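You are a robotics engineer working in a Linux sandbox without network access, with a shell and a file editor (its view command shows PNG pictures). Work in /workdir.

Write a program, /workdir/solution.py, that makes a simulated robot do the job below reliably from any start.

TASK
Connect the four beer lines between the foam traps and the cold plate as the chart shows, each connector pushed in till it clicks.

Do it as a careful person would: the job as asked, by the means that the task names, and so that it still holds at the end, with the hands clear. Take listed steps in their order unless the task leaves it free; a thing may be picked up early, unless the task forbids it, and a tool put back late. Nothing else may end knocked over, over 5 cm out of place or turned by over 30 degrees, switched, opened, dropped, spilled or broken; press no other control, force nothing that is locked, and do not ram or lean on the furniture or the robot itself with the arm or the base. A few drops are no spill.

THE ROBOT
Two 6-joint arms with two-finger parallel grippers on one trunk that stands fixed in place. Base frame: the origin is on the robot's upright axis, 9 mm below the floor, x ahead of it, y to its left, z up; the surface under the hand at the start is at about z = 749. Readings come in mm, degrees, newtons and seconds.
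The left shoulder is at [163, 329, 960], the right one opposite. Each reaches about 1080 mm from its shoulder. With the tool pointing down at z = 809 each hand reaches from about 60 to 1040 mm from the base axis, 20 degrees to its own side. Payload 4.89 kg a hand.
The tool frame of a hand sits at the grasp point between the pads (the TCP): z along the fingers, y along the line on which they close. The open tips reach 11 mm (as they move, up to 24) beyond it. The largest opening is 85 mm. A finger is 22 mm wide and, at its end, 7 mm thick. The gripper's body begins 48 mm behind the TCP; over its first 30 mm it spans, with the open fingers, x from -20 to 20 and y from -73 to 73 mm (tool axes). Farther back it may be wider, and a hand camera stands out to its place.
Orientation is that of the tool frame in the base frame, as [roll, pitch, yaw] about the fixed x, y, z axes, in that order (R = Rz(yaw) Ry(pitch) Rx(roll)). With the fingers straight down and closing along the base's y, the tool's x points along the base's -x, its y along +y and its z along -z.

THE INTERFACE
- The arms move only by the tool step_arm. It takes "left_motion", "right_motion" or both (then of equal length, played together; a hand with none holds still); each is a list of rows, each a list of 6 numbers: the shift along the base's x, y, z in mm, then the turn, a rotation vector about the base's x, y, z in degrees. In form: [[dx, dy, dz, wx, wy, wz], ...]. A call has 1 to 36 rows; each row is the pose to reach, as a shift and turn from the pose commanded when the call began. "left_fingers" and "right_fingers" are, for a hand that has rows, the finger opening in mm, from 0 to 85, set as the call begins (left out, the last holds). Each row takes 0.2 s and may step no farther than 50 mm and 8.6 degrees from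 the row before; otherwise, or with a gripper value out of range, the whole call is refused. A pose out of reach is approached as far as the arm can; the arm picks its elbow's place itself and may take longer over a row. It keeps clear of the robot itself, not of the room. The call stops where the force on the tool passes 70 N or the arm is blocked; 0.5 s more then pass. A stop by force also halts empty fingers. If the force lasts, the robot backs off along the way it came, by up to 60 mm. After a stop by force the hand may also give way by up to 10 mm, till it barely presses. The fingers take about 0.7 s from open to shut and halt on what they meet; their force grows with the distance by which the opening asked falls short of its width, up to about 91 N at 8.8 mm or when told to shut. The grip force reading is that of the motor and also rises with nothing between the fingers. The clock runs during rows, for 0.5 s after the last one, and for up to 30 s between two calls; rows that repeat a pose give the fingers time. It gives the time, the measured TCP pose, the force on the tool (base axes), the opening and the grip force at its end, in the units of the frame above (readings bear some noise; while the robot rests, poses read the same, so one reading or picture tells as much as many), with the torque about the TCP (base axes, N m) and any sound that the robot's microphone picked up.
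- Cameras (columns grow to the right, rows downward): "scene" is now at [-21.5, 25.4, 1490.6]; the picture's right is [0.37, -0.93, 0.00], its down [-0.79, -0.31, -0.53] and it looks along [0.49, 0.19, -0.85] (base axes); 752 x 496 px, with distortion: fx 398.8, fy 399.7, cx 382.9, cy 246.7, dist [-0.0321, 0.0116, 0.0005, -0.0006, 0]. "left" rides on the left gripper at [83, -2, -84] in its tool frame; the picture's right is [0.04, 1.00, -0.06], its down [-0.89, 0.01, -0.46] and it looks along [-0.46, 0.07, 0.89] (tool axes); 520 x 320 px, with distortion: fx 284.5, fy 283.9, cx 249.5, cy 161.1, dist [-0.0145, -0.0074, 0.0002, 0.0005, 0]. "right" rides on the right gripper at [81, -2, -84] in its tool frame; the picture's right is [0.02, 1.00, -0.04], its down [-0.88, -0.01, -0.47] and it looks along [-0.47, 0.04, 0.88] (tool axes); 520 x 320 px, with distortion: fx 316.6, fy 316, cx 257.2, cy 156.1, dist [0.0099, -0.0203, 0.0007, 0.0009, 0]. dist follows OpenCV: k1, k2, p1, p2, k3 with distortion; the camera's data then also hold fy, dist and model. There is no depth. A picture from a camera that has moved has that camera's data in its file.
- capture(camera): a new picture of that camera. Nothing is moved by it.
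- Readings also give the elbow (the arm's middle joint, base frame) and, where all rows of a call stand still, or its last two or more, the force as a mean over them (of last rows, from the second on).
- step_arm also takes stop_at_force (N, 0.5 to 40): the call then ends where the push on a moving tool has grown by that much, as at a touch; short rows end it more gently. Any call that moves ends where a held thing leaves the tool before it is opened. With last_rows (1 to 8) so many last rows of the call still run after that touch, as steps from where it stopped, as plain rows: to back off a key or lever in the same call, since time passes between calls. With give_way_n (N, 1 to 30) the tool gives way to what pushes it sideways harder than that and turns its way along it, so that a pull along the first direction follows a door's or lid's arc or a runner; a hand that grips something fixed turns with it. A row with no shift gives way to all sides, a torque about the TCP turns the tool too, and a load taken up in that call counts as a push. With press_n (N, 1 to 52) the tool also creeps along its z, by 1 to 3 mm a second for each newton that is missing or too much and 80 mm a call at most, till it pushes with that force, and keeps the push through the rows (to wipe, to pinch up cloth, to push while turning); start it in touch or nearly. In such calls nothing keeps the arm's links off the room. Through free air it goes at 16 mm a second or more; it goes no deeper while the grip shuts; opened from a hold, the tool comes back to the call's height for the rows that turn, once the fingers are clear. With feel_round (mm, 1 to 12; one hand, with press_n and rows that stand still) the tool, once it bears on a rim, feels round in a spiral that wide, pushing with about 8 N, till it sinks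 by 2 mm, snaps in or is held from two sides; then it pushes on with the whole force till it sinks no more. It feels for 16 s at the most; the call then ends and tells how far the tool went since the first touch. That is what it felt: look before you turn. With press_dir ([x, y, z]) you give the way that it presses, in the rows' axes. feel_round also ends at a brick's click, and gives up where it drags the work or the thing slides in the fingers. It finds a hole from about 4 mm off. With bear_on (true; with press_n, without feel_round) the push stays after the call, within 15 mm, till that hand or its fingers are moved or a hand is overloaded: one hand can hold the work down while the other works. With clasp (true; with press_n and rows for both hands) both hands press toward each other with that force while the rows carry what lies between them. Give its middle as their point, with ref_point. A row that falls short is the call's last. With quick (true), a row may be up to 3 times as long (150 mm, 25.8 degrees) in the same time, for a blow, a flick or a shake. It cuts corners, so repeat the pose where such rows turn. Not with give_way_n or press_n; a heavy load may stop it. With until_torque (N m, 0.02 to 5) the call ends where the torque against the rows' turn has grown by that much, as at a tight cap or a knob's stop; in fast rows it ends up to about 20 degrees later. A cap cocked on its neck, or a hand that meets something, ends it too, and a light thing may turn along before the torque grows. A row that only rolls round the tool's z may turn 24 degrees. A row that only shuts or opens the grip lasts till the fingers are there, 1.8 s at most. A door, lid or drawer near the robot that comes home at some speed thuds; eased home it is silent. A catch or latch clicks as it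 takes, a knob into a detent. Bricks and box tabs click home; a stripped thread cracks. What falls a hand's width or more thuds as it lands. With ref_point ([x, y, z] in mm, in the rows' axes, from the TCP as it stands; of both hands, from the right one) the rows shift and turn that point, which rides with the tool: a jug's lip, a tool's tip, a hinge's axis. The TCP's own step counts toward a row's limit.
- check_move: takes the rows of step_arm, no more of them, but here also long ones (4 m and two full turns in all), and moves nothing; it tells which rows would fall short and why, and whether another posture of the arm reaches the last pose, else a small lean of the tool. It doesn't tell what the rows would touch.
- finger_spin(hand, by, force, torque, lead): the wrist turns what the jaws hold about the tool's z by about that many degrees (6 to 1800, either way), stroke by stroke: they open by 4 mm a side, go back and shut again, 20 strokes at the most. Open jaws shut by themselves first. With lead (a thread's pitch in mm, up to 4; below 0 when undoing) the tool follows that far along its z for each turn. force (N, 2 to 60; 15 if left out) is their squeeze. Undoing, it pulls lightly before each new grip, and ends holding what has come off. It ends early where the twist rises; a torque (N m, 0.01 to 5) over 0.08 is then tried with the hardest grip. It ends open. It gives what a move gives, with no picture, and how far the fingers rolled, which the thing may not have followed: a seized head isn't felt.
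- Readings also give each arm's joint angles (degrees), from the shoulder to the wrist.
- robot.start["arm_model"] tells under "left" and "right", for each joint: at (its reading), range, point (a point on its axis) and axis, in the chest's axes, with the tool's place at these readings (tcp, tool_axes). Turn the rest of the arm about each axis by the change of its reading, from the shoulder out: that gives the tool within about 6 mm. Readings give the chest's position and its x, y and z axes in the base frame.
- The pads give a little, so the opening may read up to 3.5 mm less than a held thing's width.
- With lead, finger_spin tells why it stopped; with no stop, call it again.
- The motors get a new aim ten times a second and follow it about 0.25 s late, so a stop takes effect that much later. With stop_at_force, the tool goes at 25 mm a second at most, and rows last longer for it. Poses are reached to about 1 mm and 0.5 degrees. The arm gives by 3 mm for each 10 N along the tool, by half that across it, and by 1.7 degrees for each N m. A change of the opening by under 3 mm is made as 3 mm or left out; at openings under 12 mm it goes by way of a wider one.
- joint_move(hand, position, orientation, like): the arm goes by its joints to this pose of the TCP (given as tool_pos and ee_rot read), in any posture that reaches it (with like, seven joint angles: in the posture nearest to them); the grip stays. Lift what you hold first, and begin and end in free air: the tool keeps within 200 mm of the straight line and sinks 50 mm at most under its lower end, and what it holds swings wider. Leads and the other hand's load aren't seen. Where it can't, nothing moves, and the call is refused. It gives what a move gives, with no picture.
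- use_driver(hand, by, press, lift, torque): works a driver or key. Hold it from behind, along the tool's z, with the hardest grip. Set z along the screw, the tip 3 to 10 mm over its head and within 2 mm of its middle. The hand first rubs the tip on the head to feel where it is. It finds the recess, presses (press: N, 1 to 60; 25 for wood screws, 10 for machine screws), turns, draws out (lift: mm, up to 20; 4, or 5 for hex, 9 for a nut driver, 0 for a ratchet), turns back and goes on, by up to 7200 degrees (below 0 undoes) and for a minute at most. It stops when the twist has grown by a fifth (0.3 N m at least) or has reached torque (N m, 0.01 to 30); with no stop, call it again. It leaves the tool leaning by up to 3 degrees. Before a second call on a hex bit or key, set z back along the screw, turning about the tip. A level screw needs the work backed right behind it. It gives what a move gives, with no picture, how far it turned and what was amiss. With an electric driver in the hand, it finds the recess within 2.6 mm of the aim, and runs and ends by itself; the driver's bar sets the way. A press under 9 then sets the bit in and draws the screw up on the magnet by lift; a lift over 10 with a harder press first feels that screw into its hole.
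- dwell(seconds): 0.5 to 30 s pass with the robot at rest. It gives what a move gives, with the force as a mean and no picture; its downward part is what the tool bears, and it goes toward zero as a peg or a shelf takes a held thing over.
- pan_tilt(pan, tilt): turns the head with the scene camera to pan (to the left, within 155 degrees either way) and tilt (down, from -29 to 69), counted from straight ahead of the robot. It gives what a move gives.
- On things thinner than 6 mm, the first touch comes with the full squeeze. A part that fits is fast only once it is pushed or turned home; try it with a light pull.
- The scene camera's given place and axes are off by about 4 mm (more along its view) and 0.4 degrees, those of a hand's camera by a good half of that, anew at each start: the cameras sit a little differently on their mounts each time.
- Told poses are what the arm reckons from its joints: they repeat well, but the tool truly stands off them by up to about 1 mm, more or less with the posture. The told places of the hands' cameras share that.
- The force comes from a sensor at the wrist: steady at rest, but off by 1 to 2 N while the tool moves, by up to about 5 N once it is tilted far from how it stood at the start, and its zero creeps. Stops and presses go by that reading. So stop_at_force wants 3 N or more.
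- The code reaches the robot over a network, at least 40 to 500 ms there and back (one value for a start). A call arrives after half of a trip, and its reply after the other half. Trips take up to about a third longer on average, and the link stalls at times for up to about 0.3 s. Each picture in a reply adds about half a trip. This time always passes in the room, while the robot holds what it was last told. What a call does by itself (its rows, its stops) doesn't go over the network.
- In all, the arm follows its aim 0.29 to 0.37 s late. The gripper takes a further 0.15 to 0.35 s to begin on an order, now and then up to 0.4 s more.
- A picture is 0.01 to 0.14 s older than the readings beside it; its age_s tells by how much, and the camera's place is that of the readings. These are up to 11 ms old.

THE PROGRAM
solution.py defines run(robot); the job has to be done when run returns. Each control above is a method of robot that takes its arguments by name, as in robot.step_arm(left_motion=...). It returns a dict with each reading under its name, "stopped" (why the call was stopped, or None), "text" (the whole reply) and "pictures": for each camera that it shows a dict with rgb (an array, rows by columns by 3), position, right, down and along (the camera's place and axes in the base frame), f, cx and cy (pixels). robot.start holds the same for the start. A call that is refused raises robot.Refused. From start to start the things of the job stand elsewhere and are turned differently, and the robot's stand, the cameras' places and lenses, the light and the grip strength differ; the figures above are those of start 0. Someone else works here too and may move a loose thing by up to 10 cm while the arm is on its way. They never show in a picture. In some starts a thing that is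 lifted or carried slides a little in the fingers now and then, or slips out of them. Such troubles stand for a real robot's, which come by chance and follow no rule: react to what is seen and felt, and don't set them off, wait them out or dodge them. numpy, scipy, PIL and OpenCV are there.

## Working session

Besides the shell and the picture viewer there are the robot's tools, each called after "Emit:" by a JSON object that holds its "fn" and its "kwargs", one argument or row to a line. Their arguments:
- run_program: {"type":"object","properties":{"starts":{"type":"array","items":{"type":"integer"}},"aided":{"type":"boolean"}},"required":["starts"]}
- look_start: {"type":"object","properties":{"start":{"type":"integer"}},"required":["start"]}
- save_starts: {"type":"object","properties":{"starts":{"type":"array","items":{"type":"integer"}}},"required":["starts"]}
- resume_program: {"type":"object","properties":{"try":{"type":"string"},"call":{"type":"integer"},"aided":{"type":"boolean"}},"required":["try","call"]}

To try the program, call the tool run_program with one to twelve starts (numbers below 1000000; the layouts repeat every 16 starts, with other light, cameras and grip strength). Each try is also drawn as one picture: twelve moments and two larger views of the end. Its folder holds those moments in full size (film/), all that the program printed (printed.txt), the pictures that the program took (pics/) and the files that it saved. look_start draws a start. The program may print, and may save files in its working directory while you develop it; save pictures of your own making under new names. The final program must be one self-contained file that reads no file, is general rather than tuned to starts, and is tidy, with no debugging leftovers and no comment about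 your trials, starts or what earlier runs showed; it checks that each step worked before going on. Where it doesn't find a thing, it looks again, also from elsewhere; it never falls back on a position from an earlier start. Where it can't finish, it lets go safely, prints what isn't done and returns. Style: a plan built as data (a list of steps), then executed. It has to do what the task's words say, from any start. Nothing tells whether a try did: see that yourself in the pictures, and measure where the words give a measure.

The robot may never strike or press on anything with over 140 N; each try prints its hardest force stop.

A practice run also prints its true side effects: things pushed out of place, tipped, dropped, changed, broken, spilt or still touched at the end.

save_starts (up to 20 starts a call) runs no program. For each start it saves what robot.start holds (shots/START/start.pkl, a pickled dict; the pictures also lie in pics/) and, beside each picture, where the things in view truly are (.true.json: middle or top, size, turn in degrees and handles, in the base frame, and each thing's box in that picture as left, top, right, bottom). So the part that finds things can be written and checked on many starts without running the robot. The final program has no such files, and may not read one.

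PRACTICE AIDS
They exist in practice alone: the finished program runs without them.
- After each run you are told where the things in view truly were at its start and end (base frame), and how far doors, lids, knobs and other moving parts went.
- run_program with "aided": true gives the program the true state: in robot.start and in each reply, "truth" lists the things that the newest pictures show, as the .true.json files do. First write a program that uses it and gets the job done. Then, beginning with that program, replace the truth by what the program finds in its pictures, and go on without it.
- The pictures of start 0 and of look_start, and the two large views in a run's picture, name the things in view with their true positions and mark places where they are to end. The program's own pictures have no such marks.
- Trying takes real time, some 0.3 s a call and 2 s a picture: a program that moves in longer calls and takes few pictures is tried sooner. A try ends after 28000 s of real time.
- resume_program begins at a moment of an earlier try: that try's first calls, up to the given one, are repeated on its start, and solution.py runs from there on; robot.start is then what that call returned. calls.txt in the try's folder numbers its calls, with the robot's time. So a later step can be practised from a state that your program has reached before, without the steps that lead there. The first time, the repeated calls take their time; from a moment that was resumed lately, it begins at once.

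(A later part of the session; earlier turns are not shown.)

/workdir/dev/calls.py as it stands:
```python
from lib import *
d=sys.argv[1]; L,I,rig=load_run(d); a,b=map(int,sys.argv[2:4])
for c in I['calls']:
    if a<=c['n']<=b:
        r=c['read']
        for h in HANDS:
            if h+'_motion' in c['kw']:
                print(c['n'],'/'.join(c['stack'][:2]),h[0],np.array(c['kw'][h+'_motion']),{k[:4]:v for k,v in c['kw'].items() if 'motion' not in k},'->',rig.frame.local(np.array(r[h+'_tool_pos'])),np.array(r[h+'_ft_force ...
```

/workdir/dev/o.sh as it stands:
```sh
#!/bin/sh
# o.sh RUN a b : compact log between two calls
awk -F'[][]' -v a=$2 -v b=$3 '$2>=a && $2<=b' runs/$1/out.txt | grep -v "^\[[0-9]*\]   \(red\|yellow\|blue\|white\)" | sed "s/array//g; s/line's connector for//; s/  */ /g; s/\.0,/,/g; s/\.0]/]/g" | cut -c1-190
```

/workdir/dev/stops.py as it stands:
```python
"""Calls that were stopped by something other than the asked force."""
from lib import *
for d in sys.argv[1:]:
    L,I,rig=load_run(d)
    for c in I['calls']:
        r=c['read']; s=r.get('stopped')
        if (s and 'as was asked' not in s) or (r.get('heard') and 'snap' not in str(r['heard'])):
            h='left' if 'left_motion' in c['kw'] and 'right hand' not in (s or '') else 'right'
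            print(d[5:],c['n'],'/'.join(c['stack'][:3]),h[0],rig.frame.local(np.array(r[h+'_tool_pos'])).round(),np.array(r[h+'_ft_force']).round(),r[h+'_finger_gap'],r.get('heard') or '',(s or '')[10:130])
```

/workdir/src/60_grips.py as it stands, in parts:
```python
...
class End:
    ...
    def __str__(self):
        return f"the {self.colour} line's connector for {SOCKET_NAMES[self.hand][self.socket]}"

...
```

```bash
cd /workdir && cat src/70_job.py | head -c 29000
```

```text
# ----------------------------------------------------------------------------------------- job

ROUNDS = 20


@dataclass(eq=False)
class Step:
    words: str
    action: object
    arguments: tuple = ()


def execute(steps):
    for step in steps:
        print('STEP', step.words)
        try:
            step.action(*step.arguments)
        except Trouble as trouble:
            raise Trouble(f"could not {step.words}: {trouble}") from None


class Job:
    def __init__(self, robot):
        self.robot, self.arms = robot, Arms(robot)
        self.rig = self.planner = self.top = None
        self.lines, self.held, self.table_chroma = {}, {}, {}

    def use_rig(self, traps, plate):
        self.rig = Rig(traps, plate)
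        self.planner = Planner(self.arms, self.rig)

    def partner(self, end):
        return next(other for other in self.lines[end.colour] if other is not end)

    # moving about

    def make_room(self, hand, path):
        other = OTHER[hand]
        if not all(self.planner.hands_apart({hand: pose, other: self.arms.aim[other]}) for pose in path):
            if other in self.held:
                raise Trouble("the other hand is in the way")
            self.travel(other, self.planner.aside(other), 85, alone=True)

    def route(self, hand, goal, gap, alone=False):
        """A way to the goal that the arm can follow. The other hand steps aside if it has to."""
        for path in itertools.islice(self.planner.ways(hand, goal, gap), 0, 40, 8):
            if not alone:
                self.make_room(hand, path)
            if self.arms.can_follow(hand, path):
                return path
        raise Trouble(f"the {hand} hand finds no free way")

    def travel(self, hand, goal, gap, alone=False):
        """Take an empty hand to a pose through free air; its fingers open only on arrival."""
        narrow = min(gap, round(self.arms.gap(hand)))
        if abs(self.planner.swing(goal) - self.planner.swing(self.arms.aim[hand])) > 165:
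            self.travel(hand, self.planner.overview(hand), narrow, alone)
        stopped = self.arms.go(hand, *self.route(hand, goal, narrow, alone), fingers=narrow)
        if not stopped and self.arms.lag(hand) > 8:
            stopped = self.arms.go(hand, *[goal] * 5)
        if stopped or self.arms.lag(hand) > 8:
            self.arms.aim[hand] = self.arms.pose(hand)
            raise Trouble(f"the {hand} hand did not arrive ({stopped})")
        if gap > narrow + 3:
            self.arms.set_fingers(hand, gap)

    def park(self, shift=(0.0, 0.0)):
        for hand in HANDS:
            goal = self.planner.overview(hand, shift)
            if np.abs(self.arms.aim[hand].row_to(goal)).max() > 3 or self.arms.gap(hand) < 80:
                self.travel(hand, goal, 85)

    def rise(self, hand, gap):
        """Open the fingers and draw them up, clear of what they held."""
        self.held.pop(hand, None)
        self.arms.set_fingers(hand, gap)
        clear = self.arms.aim[hand].drawn_back(18)
        height = self.rig.frame.local(clear.position)[2]
        self.arms.go(hand, clear, clear.shifted(max(125 - height, 0) * UP), step=20)

    # looking

    def find_rig(self):
        height = TABLE_GUESS + SOCKET_HEIGHT
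        pair = find_row_pair(View(self.robot.start["pictures"]["scene"]), height)
        for left, right, head in (([0, 0, 150], [0, 0, 150], None), ([0, 0, 0], [0, -220, 0], None),
                                  ([0, 0, 0], [0, 0, 0], (15, 48)), ([60, -60, 100], [0, 0, 0], (30, 55)),
                                  ([0, 0, 0], [-60, -100, 80], (-5, 45))):
            if pair is None:
                self.arms.move({hand: [self.arms.aim[hand].shifted(shift)]
                                for hand, shift in zip(HANDS, (left, right))})
                if head:
                    self.robot.pan_tilt(pan=head[0], tilt=head[1])
                pair = find_row_pair(self.arms.look("scene"), height)
        if pair is None:
            raise Trouble("no two rows of four sockets are in sight")
        self.use_rig(*pair)
        self.arms.move({hand: [self.planner.overview(hand)] for hand in HANDS})

    def measure_row(self, hand):
        """Fit the sockets' places, and the camera's seat on the hand, to views from several sides."""
        row, sightings, error = self.rig.rows[hand], [], np.inf
        stands = [(0, 0, 300), (40, 0, 300), (-40, 0, 300), (0, 25, 320), (0, -25, 320), (0, 0, 220),
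                  (25, 15, 280), (-25, 15, 280), (20, 0, 250), (-20, 0, 250), (0, 10, 350)]
        for number, (yaw, roll, distance) in enumerate(stands):
            if number > 5 and len(sightings) >= 20:
                break
            axes = tool_axes(row.heading + yaw, LEAN, roll)
            poses = [self.arms.viewpoint(hand, row.point(0, left, 0), axes, distance, 29)
                     for left in (0, -50, 50, -100)]
            try:
                self.travel(hand, next(p for p in poses if self.planner.fits(hand, p, 20, 12.0)), 20)
            except (StopIteration, Trouble):
                continue
            view = self.arms.look(hand)
            seen = [row] if len(sightings) >= 7 else [
                r for r in find_rows(view, row.middle[2]) if np.linalg.norm(r.middle - row.middle) < 35]
            if seen:
                pixels = [socket_pixel(view, seen[0], socket) for socket in seen[0].sockets]
                sightings += [(view, k, pixel) for k, pixel in enumerate(pixels) if pixel is not None]
            if len(sightings) >= 7:
                row, self.arms.correction[hand], error = fit_row(sightings, row)
        print(hand, number, len(sightings), row.middle, round(row.heading, 1), round(row.pitch, 2), round(error, 2))
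        if len(sightings) < 10 or error > 0.6:
            raise Trouble("the views of the sockets do not agree")
        self.use_rig(*{**self.rig.rows, hand: row}.values())
        self.travel(hand, self.planner.overview(hand), 85)

    def chart_views(self):
        frame = self.rig.frame
        for left, distance, yaw in ((-70, 430, 0), (-70, 520, 0), (-30, 470, 20), (-110, 380, 10)):
            for lean in (22, 30, 40):
                pose = self.arms.viewpoint("right", frame.point(CHART_SETBACK, left, 130),
                                           tool_axes(frame.heading + yaw, lean), distance, 22)
                if self.planner.fits("right", pose, 85, 12.0) and self.arms.can_follow("right", [pose]):
                    self.travel("right", pose, 85)
                    yield self.arms.look("right")
                    break
            self.travel("right", self.planner.aside("right"), 85)
            yield self.arms.look("scene")

    def learn_chart(self):
        chart = next(filter(None, (read_chart(view, self.rig.frame) for view in self.chart_views())), None)
        if chart is None:
            raise Trouble("no view shows its eight dots")
        self.lines = {colour: [End(colour, hand, socket) for hand, socket in zip(HANDS, sockets)]
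                      for colour, sockets in chart.items()}
        print(chart)

    def fingers(self):
        return [self.arms.pose(hand).to_base(finger_points(self.arms.gap(hand), side))
                for hand in HANDS for side in (-1, 1)]

    def draw(self, top, camera, view):
        self.table_chroma[camera] = top.add(view, self.rig.outlines() + self.fingers(),
                                            self.table_chroma.get(camera))

    def check_plugs(self, hand, view):
        for end in itertools.chain(*self.lines.values()):
            mouth = Row(self.rig.socket(end.hand, end.socket), self.rig.frame.heading)
            if end.hand == hand and end.plugged and looks_empty(view, mouth, self.fingers()):
                print(f"Trying again: {end} has come out")
                end.plugged = False
                del self.rig.plugs[hand, end.socket]

    def survey(self, shift):
        """Look down with both hands: check what is plugged in and find the ends that are loose."""
        self.park(shift)
        self.top = TopView(self.rig.frame, *WORK_AREA, 2.0)
        for hand in HANDS:
            view = self.arms.look(hand)
            self.draw(self.top, hand, view)
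            self.check_plugs(hand, view)
        for ends in self.lines.values():
            if not all(end.plugged for end in ends):
                self.find_ends(ends)

    def plugged_piece(self, end):
        centre = self.rig.socket(end.hand, end.socket) - BARREL_LENGTH / 2 * self.rig.frame.inward
        return Piece(end.colour, np.r_[centre[:2], self.rig.table + BARREL_RADIUS],
                     self.rig.frame.heading, 1.0)

    def loose_connectors(self, top, colour):
        home = [self.plugged_piece(end).centre for end in self.lines[colour] if end.plugged]
        return [piece for piece in top.connectors(colour)[:4]
                if all(np.linalg.norm(piece.centre - place) > 30 for place in home)]

    def find_ends(self, ends):
        """Start at a plugged end or the clearest connector; the other end lies where its tube leads."""
        loose = [end for end in ends if not end.plugged]
        seen = [(piece, self.top.follow(piece))
                for piece in self.loose_connectors(self.top, ends[0].colour)]
        seen = sorted((pair for pair in seen if len(pair[1]) >= 3),
                      key=lambda pair: -pair[0].score - len(pair[1]) / 50)
        if len(loose) == 1:
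            found, tube = [], self.top.follow(self.plugged_piece(self.partner(loose[0])))
        else:
            found, seen, tube = seen[:1], seen[1:], seen[0][1] if seen else []
        if tube:
            rest = TUBE_LENGTH - len(tube) * TUBE_STEP + 70
            seen = [pair for pair in seen if np.linalg.norm(pair[0].centre - tube[-1].centre) < rest]
        if len(tube) > 10:
            seen.append((None, [replace(piece, heading=piece.heading + 180) for piece in tube[:8:-1]]))
        found += seen[:1]
        found.sort(key=lambda pair: -self.rig.frame.local((pair[0] or pair[1][0]).centre)[1])
        if len(found) < len(loose):
            found = [(None, [])] * len(loose)
        for end, (connector, tube) in zip(loose, found):
            end.connector, end.tube = connector, tube
            print(' ', end.colour, end.hand, connector and (self.rig.frame.local(connector.centre), round(wrap(connector.heading - self.rig.frame.heading)), round(float(connector.score), 2)), len(tube))

    def see_piece(self, grip):
        """The piece as the hand sees it from above its grip, and the map round it.

        The fingers may hide or shade it, so they are moved away if it does not show.
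        """
        hand, middle = grip.hand, self.rig.frame.local(grip.piece.centre)[:2]
        for back, gap in ((0, 36), (25, 85), (90, 85)):
            pose = grip.hover.drawn_back(back)
            if self.planner.fits(hand, pose, gap):
                self.travel(hand, pose, gap)
                top = TopView(self.rig.frame, middle - 140, middle + 140, 1.0)
                self.draw(top, hand, self.arms.look(hand))
                if grip.piece.radius == TUBE_RADIUS:
                    piece = top.tube_near(grip.piece)
                else:
                    piece = min(self.loose_connectors(top, grip.end.colour), default=None,
                                key=lambda piece: np.linalg.norm(piece.centre - grip.piece.centre))
                    grip.end.connector = piece
                if piece:
                    return piece, top
                print('  not seen', back)
        raise Trouble("it is not there")

    def look_closely(self, grip):
        """Hover over a grip, see how the end lies now, and give the grip that suits that."""
        for _ in range(3):
            piece, top = self.see_piece(grip)
            better = self.planner.best_grip(grip.end, piece, top, grip.firm, [grip.hand])
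            print('  close', piece and (piece.centre, (piece.centre - grip.piece.centre), round(wrap(piece.heading - grip.piece.heading)), round(float(piece.score), 2)), better and (better.lean, better.gap, round(better.cost, 1)), TRUTH(grip.end.colour))
            if not better:
                raise Trouble("there is no room for the fingers")
            if (np.linalg.norm(piece.centre - grip.piece.centre) < 15
                    and np.linalg.norm(turn_between(grip.pose.axes, better.pose.axes)) < 20):
                if self.arms.gap(grip.hand) > 40:
                    self.arms.set_fingers(grip.hand, 36)
                return better
            grip = better
        raise Trouble("it is somewhere else at each look")

    # handling

    def take(self, grip):
        try:
            grip = self.look_closely(grip)
            self.close_on(grip)
        except Trouble:
            grip.end.misses.append((grip.piece.centre, grip.firm))
            raise

    def land(self, grip):
        """Lower the open fingers round the piece. Gives how far above their place they stop."""
        self.arms.settle(grip.hand, grip.near, 0.8)
        self.arms.go(grip.hand, grip.pose, step=3, stop_at_force=7)
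        return self.arms.pose(grip.hand).position[2] - grip.pose.position[2]

    def close_on(self, grip):
        arms, hand, piece = self.arms, grip.hand, grip.piece
        arms.go(hand, grip.hover.toward(grip.near, 0.4), grip.near, fingers=grip.gap, step=20)
        short = self.land(grip)
        if short > 2.5 and grip.gap > 2 * piece.radius + 8:
            grip = replace(grip, gap=2 * piece.radius + 5)
            arms.go(hand, grip.near, fingers=grip.gap, step=5)
            short = self.land(grip)
        if short < (2.5 if grip.firm else 10):
            arms.go(hand, grip.pose if short < 2.5 else arms.aim[hand],
                    fingers=3.5 if piece.radius == TUBE_RADIUS else 10.5 * grip.by_the_tips)
            arms.go(hand, arms.aim[hand])
        gap, pose = arms.gap(hand), arms.pose(hand)
        print('  took', round(short, 1), gap, arms.force(hand), np.array(grip.pose.row_to(pose)))
        least, most = BARREL_GAPS if grip.firm else (4.6, 2 * piece.radius + 3)
        if not least < gap < most:
            self.rise(hand, grip.gap)
            raise Trouble(f"the fingers stand {gap:.0f} mm apart, {short:.0f} mm above their place")
        across = unit(pose.axes[:, 1] * [1, 1, 0])
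        centre = piece.centre - across * pose.to_tool(piece.centre)[1] / (across @ pose.axes[:, 1])
        if grip.firm:
            centre[2] = self.rig.table + gap / 2
            DEV['ctx'] = (grip.end.colour, grip.lean, pose.to_tool(centre)); arms.look(hand)
        self.held[hand] = replace(grip, pose=pose, piece=replace(piece, centre=centre))

    def check_grips(self):
        for hand, grip in list(self.held.items()):
            if self.arms.gap(hand) < (BARREL_GAPS[0] if grip.firm else 4.4):
                raise Trouble(f"{grip.end} has slipped; the fingers are {self.arms.gap(hand):.0f} mm apart")

    def haul(self, paths):
        """Move hands that hold a line. Go on after a jolt, but stop if the line keeps pulling."""
        rows = self.arms.rows(paths, 25)
        for _ in range(3):
            stopped = self.arms.move(rows, stop_at_force=16)
            self.check_grips()
            if not stopped:
                return
            print('  jolt', [self.arms.force(hand) for hand in paths])
            if any(np.linalg.norm(self.arms.force(hand)) > 4 for hand in paths):
                break
            rows = self.arms.still_ahead(rows)
        raise Trouble("the line does not come along")

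    def lift(self, hands, height):
        """Draw held ends back from under whatever lies on their pins, and raise them."""
        paths = {}
        for hand in hands:
            grip, pose = self.held[hand], self.arms.aim[hand]
            up = max(grip.pose.position[2] + height - pose.position[2], 0.0) * UP
            for back in (14 * (up[2] > height - 5), 0):
                paths[hand] = [pose.shifted(share * up - back * ahead(grip.piece.heading))
                               for share in (0.25, 1.0)]
                if all(self.planner.fits(hand, pose, 16) for pose in paths[hand]):
                    break
        self.haul(paths)

    def slide_out(self, hand):
        """Draw a barrel a short way with the finger tips. It counts as a miss if it stays put."""
        grip = self.held[hand]
        grip.end.misses.append((grip.piece.centre, False))
        for length in (32, 24, 16, 8):
            goal = grip.pose.shifted(length * unit(grip.slant) + UP)
            if self.planner.fits(hand, goal, grip.gap):
                self.arms.go(hand, goal, step=5, stop_at_force=8)
                break
        self.rise(hand, grip.gap)

    def loop(self, colour):
        return self.rig.loop(*(end.socket for end in self.lines[colour]))

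    def lay_down(self, hand):
        """Lift the held end clear, trail it onto a free part of the table and let go."""
        grip, other = self.held[hand], self.partner(self.held[hand].end)
        far_end = self.plugged_piece(other) if other.plugged else other.connector or other.tube[0]
        if OTHER[hand] in self.held:
            far_end = replace(far_end, centre=self.arms.aim[OTHER[hand]].position)
        loops = np.vstack([self.loop(colour) for colour in COLOURS if colour != other.colour])
        places = self.planner.resting_poses(grip, self.top, far_end,
                                            other.plugged or OTHER[hand] in self.held, loops)
        height = 55 + 0.8 * grip.lead
        self.lift([hand], height)
        for pose, way in itertools.islice(places, 0, 40, 5):
            try:
                path = self.route(hand, pose.shifted(height * UP + 0.6 * grip.lead * way), 16)
            except Trouble:
                continue
            print('  lay', self.rig.frame.local(pose.position + grip.lead * way), np.array(grip.pose.row_to(pose)))
            self.haul({hand: path})
            self.arms.go(hand, pose.shifted(0.7 * UP), step=5, stop_at_force=8)
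            self.rise(hand, grip.gap)
            grip.end.moved_clear = True
            grip.end.connector = Piece(other.colour, pose.position + grip.lead * way, heading_of(way), 0)
            return
        raise Trouble("there is no free place for it")

    def move_clear(self, hand):
        if self.held[hand].by_the_tips:
            self.slide_out(hand)
        else:
            self.lay_down(hand)

    def carry(self):
        """Lift the held ends and turn them toward their sockets."""
        self.lift(list(self.held), CARRY_HEIGHT)
        goals = {hand: self.planner.standby(self.mouth(hand)) for hand in self.held}
        if len(goals) == 2:
            while not self.planner.hands_apart({**goals, "right": goals["right"].shifted(40 * self.rig.frame.left)}):
                goals["right"] = goals["right"].shifted(-15 * self.rig.frame.left)
        self.haul({hand: self.route(hand, goal, 16, alone=len(goals) == 2)
                   for hand, goal in goals.items()})

    def mouth(self, hand):
        pose = self.planner.mouth(self.held[hand])
        if pose is None:
            raise Trouble("the socket is out of reach with this grip")
        return pose

    def plug(self, hand):
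        grip, mouth = self.held[hand], self.mouth(hand)
        self.haul({hand: [self.planner.standby(mouth), mouth.shifted(-9 * self.rig.frame.inward)]})
        g = self.held[hand]; DEV['ctx'] = (g.end.colour, g.lean, g.pose.to_tool(g.piece.centre)); self.arms.look(hand)
        print('  held', self.arms.pose(hand).to_base(DEV['ctx'][2]), TRUTH(g.end.colour), self.arms.force(hand))
        insertion = Insertion(self.arms, self.rig.frame.inward, grip, mouth)
        try:
            execute([Step("feel for the socket", insertion.find_socket),
                     Step("ease the pin in", insertion.ease_in),
                     Step("push till it clicks", insertion.push_home),
                     Step("try it with a light pull", insertion.pull)])
        except Trouble:
            insertion.withdraw()
            raise
        self.rise(hand, 28)
        grip.end.plugged = True
        self.rig.add_plug(hand, grip.end.socket)
        self.travel(hand, self.planner.overview(hand), 85, alone=True)

    def free_hands(self):
        """Lay down whatever is held, or failing that lower it where it is, and let go."""
        for hand in list(self.held):
            moved = np.linalg.norm(self.arms.pose(hand).position - self.held[hand].pose.position)
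            if self.arms.gap(hand) < 4.4 or moved < 4:
                self.rise(hand, self.held[hand].gap)
            else:
                self.held[hand].firm = False
        for hand in list(self.held):
            try:
                self.lay_down(hand)
            except Trouble:
                if hand in self.held and self.arms.gap(hand) > 4.4:
                    drop = self.arms.aim[hand].position[2] - self.held[hand].pose.position[2] - 2
                    self.arms.go(hand, self.arms.aim[hand].shifted(-drop * UP), step=4, stop_at_force=6)
                self.rise(hand, 28)

    # deciding

    def in_the_way(self, ends):
        """The loose connectors of other lines that this line's loop would cover."""
        return [end for end in self.loose_ends() if end.colour != ends[0].colour and end.connector
                and np.linalg.norm(self.loop(ends[0].colour) - end.connector.centre, axis=1).min() < 27]

    def line_cost(self, loose):
        """A line that is half done goes first, then those that lie on top or nearer the blocks."""
        tube = np.array([piece.centre for end in loose for piece in end.tube])
        above = {end.colour for end in self.loose_ends()} - {loose[0].colour}
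        covered = sum(self.top.at(self.top.paint[name], tube).sum() for name in above) / len(loose)
        return (min(covered, 4) - self.rig.frame.local(tube)[:, 0].mean() / 25
                + 2 * sum(len(end.misses) for end in loose) - 10 * (len(loose) == 1))

    def by_the_face(self, end):
        return self.rig.frame.local((end.connector or end.tube[0]).centre)[0] > -60

    def first_to_move(self, end):
        """Moving one end may push the other off the table, so an end at the brink comes first."""
        other = self.partner(end)
        if other.connector and not other.plugged and len(other.misses) < 2:
            if self.rig.frame.local(other.connector.centre)[0] < BRINK:
                return other
        return end

    def line_plan(self, ends):
        """The cost and the steps of the next thing to do for a line, or None if there is none."""
        loose = [end for end in ends if not end.plugged]
        if not loose or not all(end.tube for end in loose):
            return None
        grips = [self.planner.firm_grip(end, self.top) for end in loose]
        awkward = [end for end, grip in zip(loose, grips) if not grip]
        covered = [end for end in self.in_the_way(ends) if not end.moved_clear and not end.misses]
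        shifts = [self.planner.any_grip(self.first_to_move(end), self.top)
                  for end in awkward or covered]
        cost = (self.line_cost(loose) + sum(grip.cost / 2 for grip in grips + shifts if grip)
                + 4 * len(awkward) + 12 * shifts.count(None))
        if any(shifts) and any(map(self.by_the_face, awkward)):
            cost -= 12
        else:
            cost += 7 * len(self.in_the_way(ends))
        print('  plan', ends[0].colour, round(cost, 1), [g and (g.lean, round(g.cost, 1)) for g in grips], [g and (g.end.colour, g.hand, g.piece.radius, g.lean, round(g.cost, 1)) for g in shifts])
        if any(shifts):
            grip = min(filter(None, shifts), key=lambda grip: grip.cost)
            return cost, [Step(f"take {grip.end}", self.take, (grip,)),
                          Step(f"lay {grip.end} in the clear", self.move_clear, (grip.hand,))]
        grips = [grip for grip in grips if grip]
        if len(grips) == 2 and not self.planner.hands_apart({grip.hand: grip.pose for grip in grips}):
            grips = grips[:1]
        steps = [Step(f"take {grip.end}", self.take, (grip,)) for grip in grips]
        steps += [Step(f"carry the {ends[0].colour} line to its sockets", self.carry)]
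        steps += [Step(f"push home {grip.end}", self.plug, (grip.hand,)) for grip in grips]
        return (cost, steps) if grips else None

    def loose_ends(self):
        return [end for ends in self.lines.values() for end in ends if not end.plugged]

    def connect_lines(self):
        shifts = itertools.cycle([(-30, -40), (40, -20), (0, -70), (0, 0)])
        shift = (0, 0)
        for _ in range(ROUNDS):
            try:
                self.survey(shift)
                if not self.loose_ends():
                    return
                plans = list(filter(None, map(self.line_plan, self.lines.values())))
                if plans:
                    execute(min(plans, key=lambda plan: plan[0])[1])
                else:
                    shift = next(shifts)
            except Trouble as trouble:
                print(f"Trying again: {trouble}")
                self.free_hands()
        raise Trouble("there were too many tries")


def run(robot):
    job = Job(robot)
    plan = [Step("find the foam traps and the cold plate", job.find_rig),
            Step("measure the foam traps' sockets", job.measure_row, ("left",)),
            Step("measure the cold plate's sockets", job.measure_row, ("right",)),
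            Step("read the chart", job.learn_chart),
            Step("connect the lines", job.connect_lines)]
    try:
        execute(plan)
        print("All four lines are connected as the chart shows.")
    except (Trouble, robot.Refused) as trouble:
        job.free_hands()
        left_over = ", ".join(map(str, job.loose_ends())) if job.lines else "all four lines"
        print(f"Stopped: {trouble}. Not connected: {left_over}.")
```

```bash
cd /workdir && cat build.sh dev/devwrap.py dev/ed.py dev/sum.sh; ls runs | tail -30; ls dev
```

```text
#!/bin/sh
cd /workdir; cat src/*.py > solution.py; [ "$1" = final ] || cat dev/devwrap.py >> solution.py; python3 -m py_compile solution.py; rm -rf __pycache__; wc -l solution.py


# ---- development wrapper
import pickle as _pk, sys as _sys, traceback as _tb, builtins as _bi
DEV = {'tag': ''}
np.set_printoptions(precision=1, suppress=True, linewidth=200)
_out = open('out.txt', 'w')
def print(*a, **k):
    _bi.print(f"[{DEV.get('n',0)}]", *a, file=_out, flush=True)
def TRUTH(c):
    return [(t['centre'], t.get('tilt')) for t in (DEV.get('truth') or []) if t['name'] == c + ' connector']
np.set_printoptions(legacy='1.25')
class _Proxy:
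    def __init__(s, r):
        s._r = r; s.start = r.start; s.Refused = r.Refused; s.log = []; s.calls = []; s.last = r.start
    def __getattr__(s, name):
        f = getattr(s._r, name)
        def call(**kw):
            DEV['n'] = DEV.get('n', 0) + 1
            r = f(**kw)
            st = []; fr = _sys._getframe(1)
            while fr and fr.f_code.co_name != 'run':
                st.append(fr.f_code.co_name); fr = fr.f_back
            st = [x for x in st if x not in ('look', 'play', 'move', 'go') and x[0] != '<']
            if name == 'capture':
                job = DEV.get('job'); c = kw['camera']; DEV['truth'] = r.get('truth')
                s.log.append(dict(tag=f"#{DEV['n']} {DEV['tag']} " + '/'.join(st[:2]), kind=DEV['tag'], stack=st, n=DEV['n'], cam=c, pic=r['pictures'][c], truth=r.get('truth'), ctx=DEV.get('ctx'),
                                  corr=job.arms.correction[c].copy() if job else np.zeros(6),
                                  read={k: v for k, v in s.last.items() if k not in ('pictures', 'arm_model', 'truth', 'text')}))
            elif 'left_tool_pos' in r:
                s.last = r
                s.calls.append(dict(n=DEV['n'], name=name, stack=st, kw={k: (v[-1] if 'motion' in k else v) for k, v in kw.items()},
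                                    read={k: v for k, v in r.items() if k not in ('pictures', 'arm_model', 'truth', 'text')}))
            return r
        return call
_init = Job.__init__
def _job_init(self, *a, **k):
    _init(self, *a, **k); DEV['job'] = self
Job.__init__ = _job_init
_run = run
def run(robot):
    p = _Proxy(robot)
    try:
        _run(p)
    except Exception:
        print('CRASH', _tb.format_exc()); _bi.print('CRASH')
    job = DEV.get('job')
    _pk.dump(p.log, open('log.pkl', 'wb'))
    _pk.dump(dict(calls=p.calls, rows={h: (r.middle, r.heading, r.pitch) for h, r in job.rig.rows.items()}, corr=job.arms.correction,
                  table=getattr(job, 'table', None), chart=getattr(job, 'chart', None)), open('info.pkl', 'wb'))
def ed(f,*pairs):
    f='/workdir/'+f; s=open(f).read()
    for p in pairs:
        if len(p)==2:
            assert s.count(p[0])==1,(f,s.count(p[0]),p[0]); s=s.replace(*p)
        else:
            a=s.index(p[0]); b=s.index(p[1],a+1) if p[1] else len(s); s=s[:a]+p[2]+s[b:]
    open(f,'w').write(s)
#!/bin/sh
# short summary of runs
for d in "$@"; do echo "== $d  $(tail -1 $d/out.txt | cut -c1-200)"; grep -h "Trying\|CRASH\|Error\|STEP lay" $d/out.txt | cut -c1-230; echo "   pushes: $(grep -h '  push' $d/out.txt | awk '{printf "%s%s ", ($2=="push+"?"+":""), ($0~/snap/?"S":"-")}')"; done
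013_start6
013_start7
013_start8
014_start12
014_start14
014_start15
014_start16
014_start26
014_start6
014_start8
014_start9
015_start15
015_start26
015_start8
015_start9
016_start15
016_start26
016_start8
016_start9
017_start26
018_start19
018_start20
018_start22
018_start24
018_start25
018_start26
018_start28
018_start29
018_start31
018_start58
base0.py
calls.py
cam0.py
col.py
devwrap.py
ed.py
ends.sh
fake.py
g.py
ins.py
job_old.py
lib.py
m0.png
m1.png
m2.png
m3.png
m4.png
mont.py
o.sh
rows.pkl
s.png
s2.png
sheet.py
stops.py
sum.sh
t_chart.py
t_close.py
t_held.py
t_moment.py
t_px.py
t_reg.py
t_rows.py
t_sock.py
t_top.py
tr.py
wall.py
wall2.py
z.png
z.py
z2.png
```

```bash
cd /workdir && dev/sum.sh runs/018* | grep -v pushes | sed "s/line's connector for//g; s/Trying again: could not//; s/ in the clear//" | cut -c1-200 | uniq -f1; python3 dev/stops.py runs/018*
```

```text
== runs/018_start19  [400] All four lines are connected as the chart shows.
[147]  take the blue  socket 4: there is no room for the fingers
== runs/018_start20  [491] All four lines are connected as the chart shows.
[73] STEP lay the white  socket 3
[209]  take the white  CIDER: the fingers stand 21 mm apart, 7 mm above their place
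[221]  take the red  ALE: the fingers stand 21 mm apart, 3 mm above their place
[233]  take the white  CIDER: the fingers stand 22 mm apart, 7 mm above their place
[397] STEP lay the white  CIDER
== runs/018_start22  [423] All four lines are connected as the chart shows.
[68] STEP lay the blue  socket 4
[86] STEP lay the blue  PORTER
[188]  take the white  socket 3: the right hand did not arrive (stopped in row 1 (left hand): the force on the tool passed its limit at 78 N (the readings are from after the stop); the co
== runs/018_start24  [659] All four lines are connected as the chart shows.
[83] STEP lay the red  socket 2
[101] STEP lay the red  ALE
[204]  take the red  socket 2: it is somewhere else at each look
[234] STEP lay the yellow  PALE
[253] STEP lay the yellow  socket 1
[465]  push home the red  socket 2: could not ease the pin in: the pin sticks 5 mm deep
[549] STEP lay the white  CIDER
== runs/018_start25  [609] All four lines are connected as the chart shows.
[71] STEP lay the blue  PORTER
[269] STEP lay the blue  socket 4
[356]  push home the white  CIDER: could not ease the pin in: the pin sticks 5 mm deep
[458]  take the white  CIDER: there is no room for the fingers
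[481] STEP lay the white  CIDER
== runs/018_start26  [443] All four lines are connected as the chart shows.
[71] STEP lay the blue  socket 4
[166] STEP lay the white  socket 3
== runs/018_start28  [423] All four lines are connected as the chart shows.
[69] STEP lay the red  ALE
== runs/018_start29  [678] Stopped: could not connect the lines: there were too many tries. Not connected: the red  socket 2, the yellow  PALE, the yellow  socke
[70] STEP lay the red  socket 2
[171] STEP lay the white  CIDER
[189] STEP lay the red  socket 2
[192]  lay the red  socket 2: the line does not come along
[200] Trying again: the right hand did not arrive (stopped in row 9 (right hand): the force on the tool passed its limit at 84 N (the readings are from after the stop); the commanded pose is now the m
[202] Trying again: the right hand did not arrive (stopped in row 6 (right hand): the force on the tool passed its limit at 95 N (the readings are from after the stop); the commanded pose is now the m
[204] Trying again: the right hand did not arrive (stopped in row 5 (right hand): the force on the tool passed its limit at 109 N (the readings are from after the stop); the commanded pose is now the 
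[206] Trying again: the right hand did not arrive (stopped in row 4 (right hand): the force on the tool passed its limit at 116 N (the readings are from after the stop); the commanded pose is now the 
[208] Trying again: the right hand did not arrive (stopped in row 4 (right hand): the force on the tool passed its limit at 108 N (the readings are from after the stop); the commanded pose is now the 
[210] Trying again: the right hand did not arrive (stopped in row 4 (right hand): the force on the tool passed its limit at 113 N (the readings are from after the stop); the commanded pose is now the 
[212] Trying again: the right hand did not arrive (stopped in row 4 (right hand): the force on the tool passed its limit at 114 N (the readings are from after the stop); the commanded pose is now the 
[228]  take the red  socket 2: there is no room for the fingers
[271] STEP lay the red  socket 2
[388]  push home the red  socket 2: could not ease the pin in: the barrel slides back between the pads
[405]  take the red  socket 2: there is no room for the fingers
[578]  push home the red  socket 2: could not ease the pin in: the pin sticks 2 mm deep
[676]  push home the red  socket 2: could not push till it clicks: it has dropped out of the socket
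== runs/018_start31  [501] All four lines are connected as the chart shows.
[150]  take the red  socket 2: the fingers stand 22 mm apart, 6 mm above their place
[175]  take the yellow  socket 1: the fingers stand 23 mm apart, 5 mm above their place
[195]  take the white  socket 3: it is not there
[371]  take the white  socket 3: there is no room for the fingers
[386]  take the white  socket 3: it is not there
[397] STEP lay the white  socket 3
== runs/018_start58  [679] All four lines are connected as the chart shows.
[70] STEP lay the white  CIDER
[90] STEP lay the blue  PORTER
[277]  push home the blue  socket 4: could not feel for the socket: the pin sinks in nowhere
[301]  take the white  socket 3: it is somewhere else at each look
[372] STEP lay the white  socket 3
018_start22 188 travel/see_piece/look_closely r [-102. -176.  306.] [-1. -1. -1.] 45.2   row 1 (left hand): the force on the tool passed its limit at 78 N (the readings are from after the stop); the commanded
018_start29 200 travel/park/survey r [-127. -162.  175.] [ 17.   5. -18.] 29.2   row 9 (right hand): the force on the tool passed its limit at 84 N (the readings are from after the stop); the commande
018_start29 202 travel/park/survey r [-108. -162.  186.] [ 15.   4. -20.] 29.2   row 6 (right hand): the force on the tool passed its limit at 95 N (the readings are from after the stop); the commande
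018_start29 204 travel/park/survey r [ -96. -161.  191.] [ 14.   5. -20.] 28.8   row 5 (right hand): the force on the tool passed its limit at 109 N (the readings are from after the stop); the command
018_start29 206 travel/park/survey r [ -89. -160.  194.] [ 14.   5. -23.] 28.8   row 4 (right hand): the force on the tool passed its limit at 116 N (the readings are from after the stop); the command
018_start29 208 travel/park/survey r [ -84. -160.  195.] [ 15.   6. -24.] 28.8   row 4 (right hand): the force on the tool passed its limit at 108 N (the readings are from after the stop); the command
018_start29 210 travel/park/survey r [ -81. -160.  197.] [ 15.   6. -25.] 28.8   row 4 (right hand): the force on the tool passed its limit at 113 N (the readings are from after the stop); the command
018_start29 212 travel/park/survey r [ -83. -164.  207.] [1. 1. 1.] 28.1   row 4 (right hand): the force on the tool passed its limit at 114 N (the readings are from after the stop); the command
018_start29 215 set_fingers/travel/park r [ -96. -177.  314.] [ 1.  0. -0.] 85.1 thud 
```

```bash
cd /workdir && python3 dev/calls.py runs/018_start29 180 216 | cut -c1-260; dev/o.sh 018_start29 175 230 | cut -c1-220
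```

```text
180 set_fingers/travel l [0. 0. 0. 0. 0. 0.] {'left': 85.0} -> [-139.2  168.4  311.4] [ 0.   0.9 -0.6] 85.1  
184 travel/see_piece r [ -18.6   66.6 -178.4  -18.    -5.1  -85.5] {'righ': 36.0} -> [-147.  -128.1  129.1] [0.8 0.  0.5] 36.0  
186 close_on/take r [ -0.7  -0.9 -89.    0.    0.   -1.5] {'righ': 29.6} -> [-146.9 -129.3   40.7] [ 0.9 -0.2  0.5] 30.1  
187 land/close_on r [ -0.2  -0.  -16.    0.2  -0.1   0.2] {'stop': 7} -> [-146.9 -129.2   24.5] [ 0.9 -0.3  0.6] 30.1  
188 close_on/take r [ 0.  0.  0.  0. -0.  0.] {'righ': 0.0} -> [-146.6 -128.8   26.5] [ 0.9 -1.7  5. ] 5.2  
189 close_on/take r [0. 0. 0. 0. 0. 0.] {} -> [-146.6 -128.8   26.5] [ 0.8 -1.6  4.7] 5.2  
190 haul/lift r [ 6.7 12.3 56.8  0.   0.   0. ] {'stop': 16} -> [-146.8 -115.6   80.2] [ 1.9 -2.8 -1.5] 5.2  
192 haul/lay_down r [-107.7  -48.3    0.     0.2   -0.1   -2.3] {'stop': 16} -> [-169.9 -150.7   81.5] [10.3  0.3 -2.8] 5.2  stopped in row 4 (right hand):
193 haul/lift r [0. 0. 0. 0. 0. 0.] {'stop': 16} -> [-170.  -150.6   81.5] [10.2  0.3 -3.2] 5.2  
195 haul/lay_down r [-69.7 -31.3   0.    0.1  -0.1  -1.5] {'stop': 16} -> [-171.6 -153.2   81.7] [14.6  1.9 -3.6] 5.2  stopped in row 2 (right hand):
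196 free_hands/connect_lines r [  0.   0. -53.   0.   0.   0.] {'stop': 6} -> [-173.5 -152.    30.3] [10.9  3.7  1.4] 5.2  
197 set_fingers/rise r [0. 0. 0. 0. 0. 0.] {'righ': 28.0} -> [-171.6 -150.9   31.4] [ 0.7 -0.2  0.4] 28.1  
198 rise/free_hands r [-0.  -0.  96.5  0.   0.   0. ] {} -> [-168.7 -156.8  120.1] [ 16.8 -10.2 -12.5] 29.2  
200 travel/park r [ 53.3 -59.7 183.1  18.1   4.7  87.9] {'righ': 29.0} -> [-127.  -161.7  174.8] [ 16.9   5.1 -18. ] 29.2  stopped in row 9 (right hand):
202 travel/park r [ 18.6 -27.8 133.2  10.8   3.   49.2] {'righ': 29.0} -> [-108.5 -162.   185.9] [ 15.2   4.3 -20.5] 29.2  stopped in row 6 (right hand):
204 travel/park r [  2.9 -18.  122.1   9.4   2.7  34.6] {'righ': 29.0} -> [ -96.3 -161.1  190.5] [ 13.8   4.7 -20.3] 28.8  stopped in row 5 (right hand):
206 travel/park r [ -8.  -12.5 117.5   8.3   2.2  24.6] {'righ': 29.0} -> [ -89.  -159.9  194.2] [ 14.2   4.6 -22.7] 28.8  stopped in row 4 (right hand):
208 travel/park r [-14.9  -9.8 113.8   7.8   2.3  17.9] {'righ': 29.0} -> [ -84.5 -159.6  195.4] [ 14.7   5.7 -24.5] 28.8  stopped in row 4 (right hand):
210 travel/park r [-18.9  -7.7 112.6   7.1   1.9  13.1] {'righ': 29.0} -> [ -81.2 -160.2  197.3] [ 14.6   6.  -24.8] 28.8  stopped in row 4 (right hand):
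212 travel/park r [-21.4  -5.5 110.7   6.6   2.2   9.9] {'righ': 29.0} -> [ -83.4 -163.7  207.2] [0.7 1.2 0.9] 28.1  stopped in row 4 (right hand):
214 travel/park r [-17.7  -3.6 100.8   7.1   2.3   8.2] {'righ': 28.0} -> [ -95.9 -176.6  314.2] [ 1.3  0.7 -0.9] 28.1  
215 set_fingers/travel r [0. 0. 0. 0. 0. 0.] {'righ': 85.0} -> [ -95.9 -176.6  313.8] [ 1.1  0.4 -0.5] 85.1 thud 
[182] plan red 14.1 [(26, 1.5), None] [('red', 'right', 7.8, 0, 4.7)]
[182] plan yellow 17.7 [None, (11, 0.2)] [('yellow', 'left', 3.5, 11, 8.6)]
[182] plan white 21.9 [None, (11, 0.2)] [('white', 'left', 7.8, 11, 3.6)]
[182] STEP take the red socket 2
[185] close (([647. , -30.8, 738. ]), ([-0.7, -0.8, 0. ]), -2, 1.3) (0, 29.6, 5.0) [([910, 368, 739], 91), ([640, -38, 740], 83)]
[189] took -0.2 5.2 [ 0.8 -1.6 4.7] [ 0.7 0.3 1.8 0.2 -0.1 -0. ]
[189] STEP lay the red socket 2 in the clear
[191] lay [-215. -212.4 26.5] [-101.7 -36.4 0. -0. 0. -2.3]
[192] jolt [([10.3, 0.3, -2.8])]
[192] Trying again: could not lay the red socket 2 in the clear: the line does not come along
[194] lay [-215. -212.4 26.5] [-101.7 -36.4 0. -0. 0. -2.3]
[195] jolt [([14.6, 1.9, -3.6])]
[200] Trying again: the right hand did not arrive (stopped in row 9 (right hand): the force on the tool passed its limit at 84 N (the readings are from after the stop); the commanded pose is
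[202] Trying again: the right hand did not arrive (stopped in row 6 (right hand): the force on the tool passed its limit at 95 N (the readings are from after the stop); the commanded pose is
[204] Trying again: the right hand did not arrive (stopped in row 5 (right hand): the force on the tool passed its limit at 109 N (the readings are from after the stop); the commanded pose i
[206] Trying again: the right hand did not arrive (stopped in row 4 (right hand): the force on the tool passed its limit at 116 N (the readings are from after the stop); the commanded pose i
[208] Trying again: the right hand did not arrive (stopped in row 4 (right hand): the force on the tool passed its limit at 108 N (the readings are from after the stop); the commanded pose i
[210] Trying again: the right hand did not arrive (stopped in row 4 (right hand): the force on the tool passed its limit at 113 N (the readings are from after the stop); the commanded pose i
[212] Trying again: the right hand did not arrive (stopped in row 4 (right hand): the force on the tool passed its limit at 114 N (the readings are from after the stop); the commanded pose i
[217] plan red 8.9 [(11, 1.0), (11, 2.1)] []
[217] plan yellow 16.7 [(11, 0.2), (11, 0.2)] [('red', 'left', 7.8, 11, 0.9)]
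[217] plan white 18.9 [None, None] [('white', 'left', 3.5, 11, 4.9), ('white', 'right', 3.5, 11, 3.7)]
[217] STEP take the red ALE
[220] close (([867.6, 169.5, 738. ]), ([2.3, 2.4, 0. ]), -3, 1.44) (11, 29.6, 1.0) [([867, 170, 741], 80), ([644, -234, 774], 86)]
[224] took 0.1 16.0 [ 0.2 -0.1 0.3] [ 0.1 -0. 0.2 -0. -0.2 -0.1]
[225] STEP take the red socket 2
[228] close (([ 630.4, -251.3, 738. ]), ([-16.2, -2.7, 0. ]), 4, 1.07) None [([867, 169, 741], 80), ([644, -234, 774], 86)]
[228] Trying again: could not take the red socket 2: there is no room for the fingers
```

```bash
cd /workdir && python3 dev/calls.py runs/018_start22 176 194 | cut -c1-260; cat dev/calls.py dev/ins.py
```

```text
177 travel/see_piece l [ -62.2   60.5 -180.    22.3  -21.    82.3] {'left': 36.0} -> [-154.4  230.   129.5] [0.9 0.9 0.2] 36.4  
179 close_on/take l [  1.3  13.7 -87.8   0.   -0.    3.3] {'left': 29.6} -> [-152.8  242.6   41.5] [ 0.2  1.  -0.1] 29.6  
180 settle/land l [ 0.8  0.3  0.4 -0.1  0.1 -0.1] {} -> [-151.1  243.6   41.6] [ 0.3  0.6 -0.4] 29.2  
181 settle/land l [-0.5 -0.7  0.4 -0.1  0.1 -0.1] {} -> [-151.6  242.2   42.5] [ 0.5  1.1 -0.4] 29.2  
182 settle/land l [-0.2  0.5 -0.4 -0.1  0.1 -0.1] {} -> [-151.9  243.2   42.4] [0.2 1.  0. ] 29.2  
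183 land/close_on l [  0.    2.7 -16.1   0.   -0.2  -0.2] {'stop': 7} -> [-152.1  245.4   26.1] [ 0.4  0.9 -0.4] 29.6  
184 close_on/take l [ 0.  0.  0.  0. -0. -0.] {'left': 0.0} -> [-152.   245.3   27.2] [0.7 1.1 0.7] 15.3  
185 close_on/take l [0. 0. 0. 0. 0. 0.] {} -> [-151.7  245.9   26.4] [ 0.5 -0.3  4.9] 15.3  
188 travel/see_piece r [ -93.7  -43.1 -175.9  -23.6  -21.8 -101.2] {'righ': 36.0} -> [-102.2 -175.6  306.2] [-0.7 -0.8 -0.6] 45.2  stopped in row 1 (left hand): 
189 set_fingers/rise l [0. 0. 0. 0. 0. 0.] {'left': 29.6} -> [-151.8  246.1   27.7] [ 0.2  0.6 -0.4] 29.6  
190 rise/free_hands l [ 0.1 -3.4 98.6  0.   0.   0. ] {} -> [-152.2  242.6  126.1] [ 0.2  1.3 -0.7] 29.6  
192 travel/park l [ 60.9 -73.8 184.9 -23.   20.5 -85.5] {'left': 30.0} -> [-97.5 164.3 310.9] [0.1 0.7 0.1] 29.6  
193 set_fingers/travel l [0. 0. 0. 0. 0. 0.] {'left': 85.0} -> [-97.2 164.3 310.9] [0.4 1.1 0.1] 84.7  
from lib import *
d=sys.argv[1]; L,I,rig=load_run(d); a,b=map(int,sys.argv[2:4])
for c in I['calls']:
    if a<=c['n']<=b:
        r=c['read']
        for h in HANDS:
            if h+'_motion' in c['kw']:
                print(c['n'],'/'.join(c['stack'][:2]),h[0],np.array(c['kw'][h+'_motion']),{k[:4]:v for k,v in c['kw'].items() if 'motion' not in k},'->',rig.frame.local(np.array(r[h+'_tool_pos'])),np.array(r[h+'_ft_force']),r[h+'_finger_gap'],r.get('heard') or '',(r['stopped'] or '')[:int(sys.argv[4]) if len(sys.argv)>4 else 30])
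"""One line for each insertion of the runs: probes, then force, moments and depth."""
import sys,pickle,re,numpy as np
def ahead(h): return np.array([np.cos(np.radians(h)),np.sin(np.radians(h)),0])
brief='-b' in sys.argv
for run in [a for a in sys.argv[1:] if a[0]!='-']:
    I=pickle.load(open(run+'/info.pkl','rb')); print('==',run); C={c['n']:c for c in I['calls']}; lines=[]
    for l in open(run+'/out.txt'):
        m=re.match(r'\[(\d+)\]\s+(\S+) ?(.*)',l)
        if not m: continue
        n,k,rest=int(m[1]),m[2],m[3]; w=rest.split()
        if k=='held':
            t=re.findall(r'\(\[([^\]]*)\], (\d+)\)',rest); p=np.array(re.findall(r'-?[\d.]+',rest)[:3],float)
            t=min(t,key=lambda a:np.linalg.norm(np.array(eval(a[0]))-p))[1] if t else '?'
            lines.append([f'{n} t{t}'])
        elif k=='push+':
            c=C[n]; h='left' if 'left_motion' in c['kw'] else 'right'; r=c['read']
            if 'touch' in c['stack'] or (w[0]=='0' and not r.get('heard')): continue
            mid,hd,p=I['rows'][h]; A=np.array([ahead(hd),ahead(hd+90),[0,0,1]]); socks=mid+np.outer([1.5,.5,-.5,-1.5],A[1])*p
            t=np.array(r[h+'_tool_pos']); s=socks[np.linalg.norm(socks-t,axis=1).argmin()]+6*A[0]
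            F=np.array(r[h+'_ft_force']); M=A@(np.array(r[h+'_wrist_torque'])+np.cross((t-s)/1000,F)); F=A@F
            lines[-1].append(f"{-F[0]:.0f}N@{w[1]}"+('' if brief else f"({M[1]*100:.0f},{M[2]*100:.0f})")+('S' if r.get('heard') else ''))
        elif k=='push': lines[-1].append(f"<{w[0]},{w[1]}:{w[2]}>".replace(',0:',':').replace('0,-8:',''))
        elif k=='steer': lines[-1].append('st'+w[0])
        elif k=='caught': lines[-1].append('c'+w[0])
        elif k=='gap': lines[-1].append('GAP'+w[0])
        elif k=='pull': lines[-1].append('ok' if w[-1]=='True' else 'LOOSE')
        elif k=='Trying' and 'push home' in rest: lines[-1].append('FAIL '+rest.split(': ')[-1])
    for l in lines: print(' '.join(l))
```

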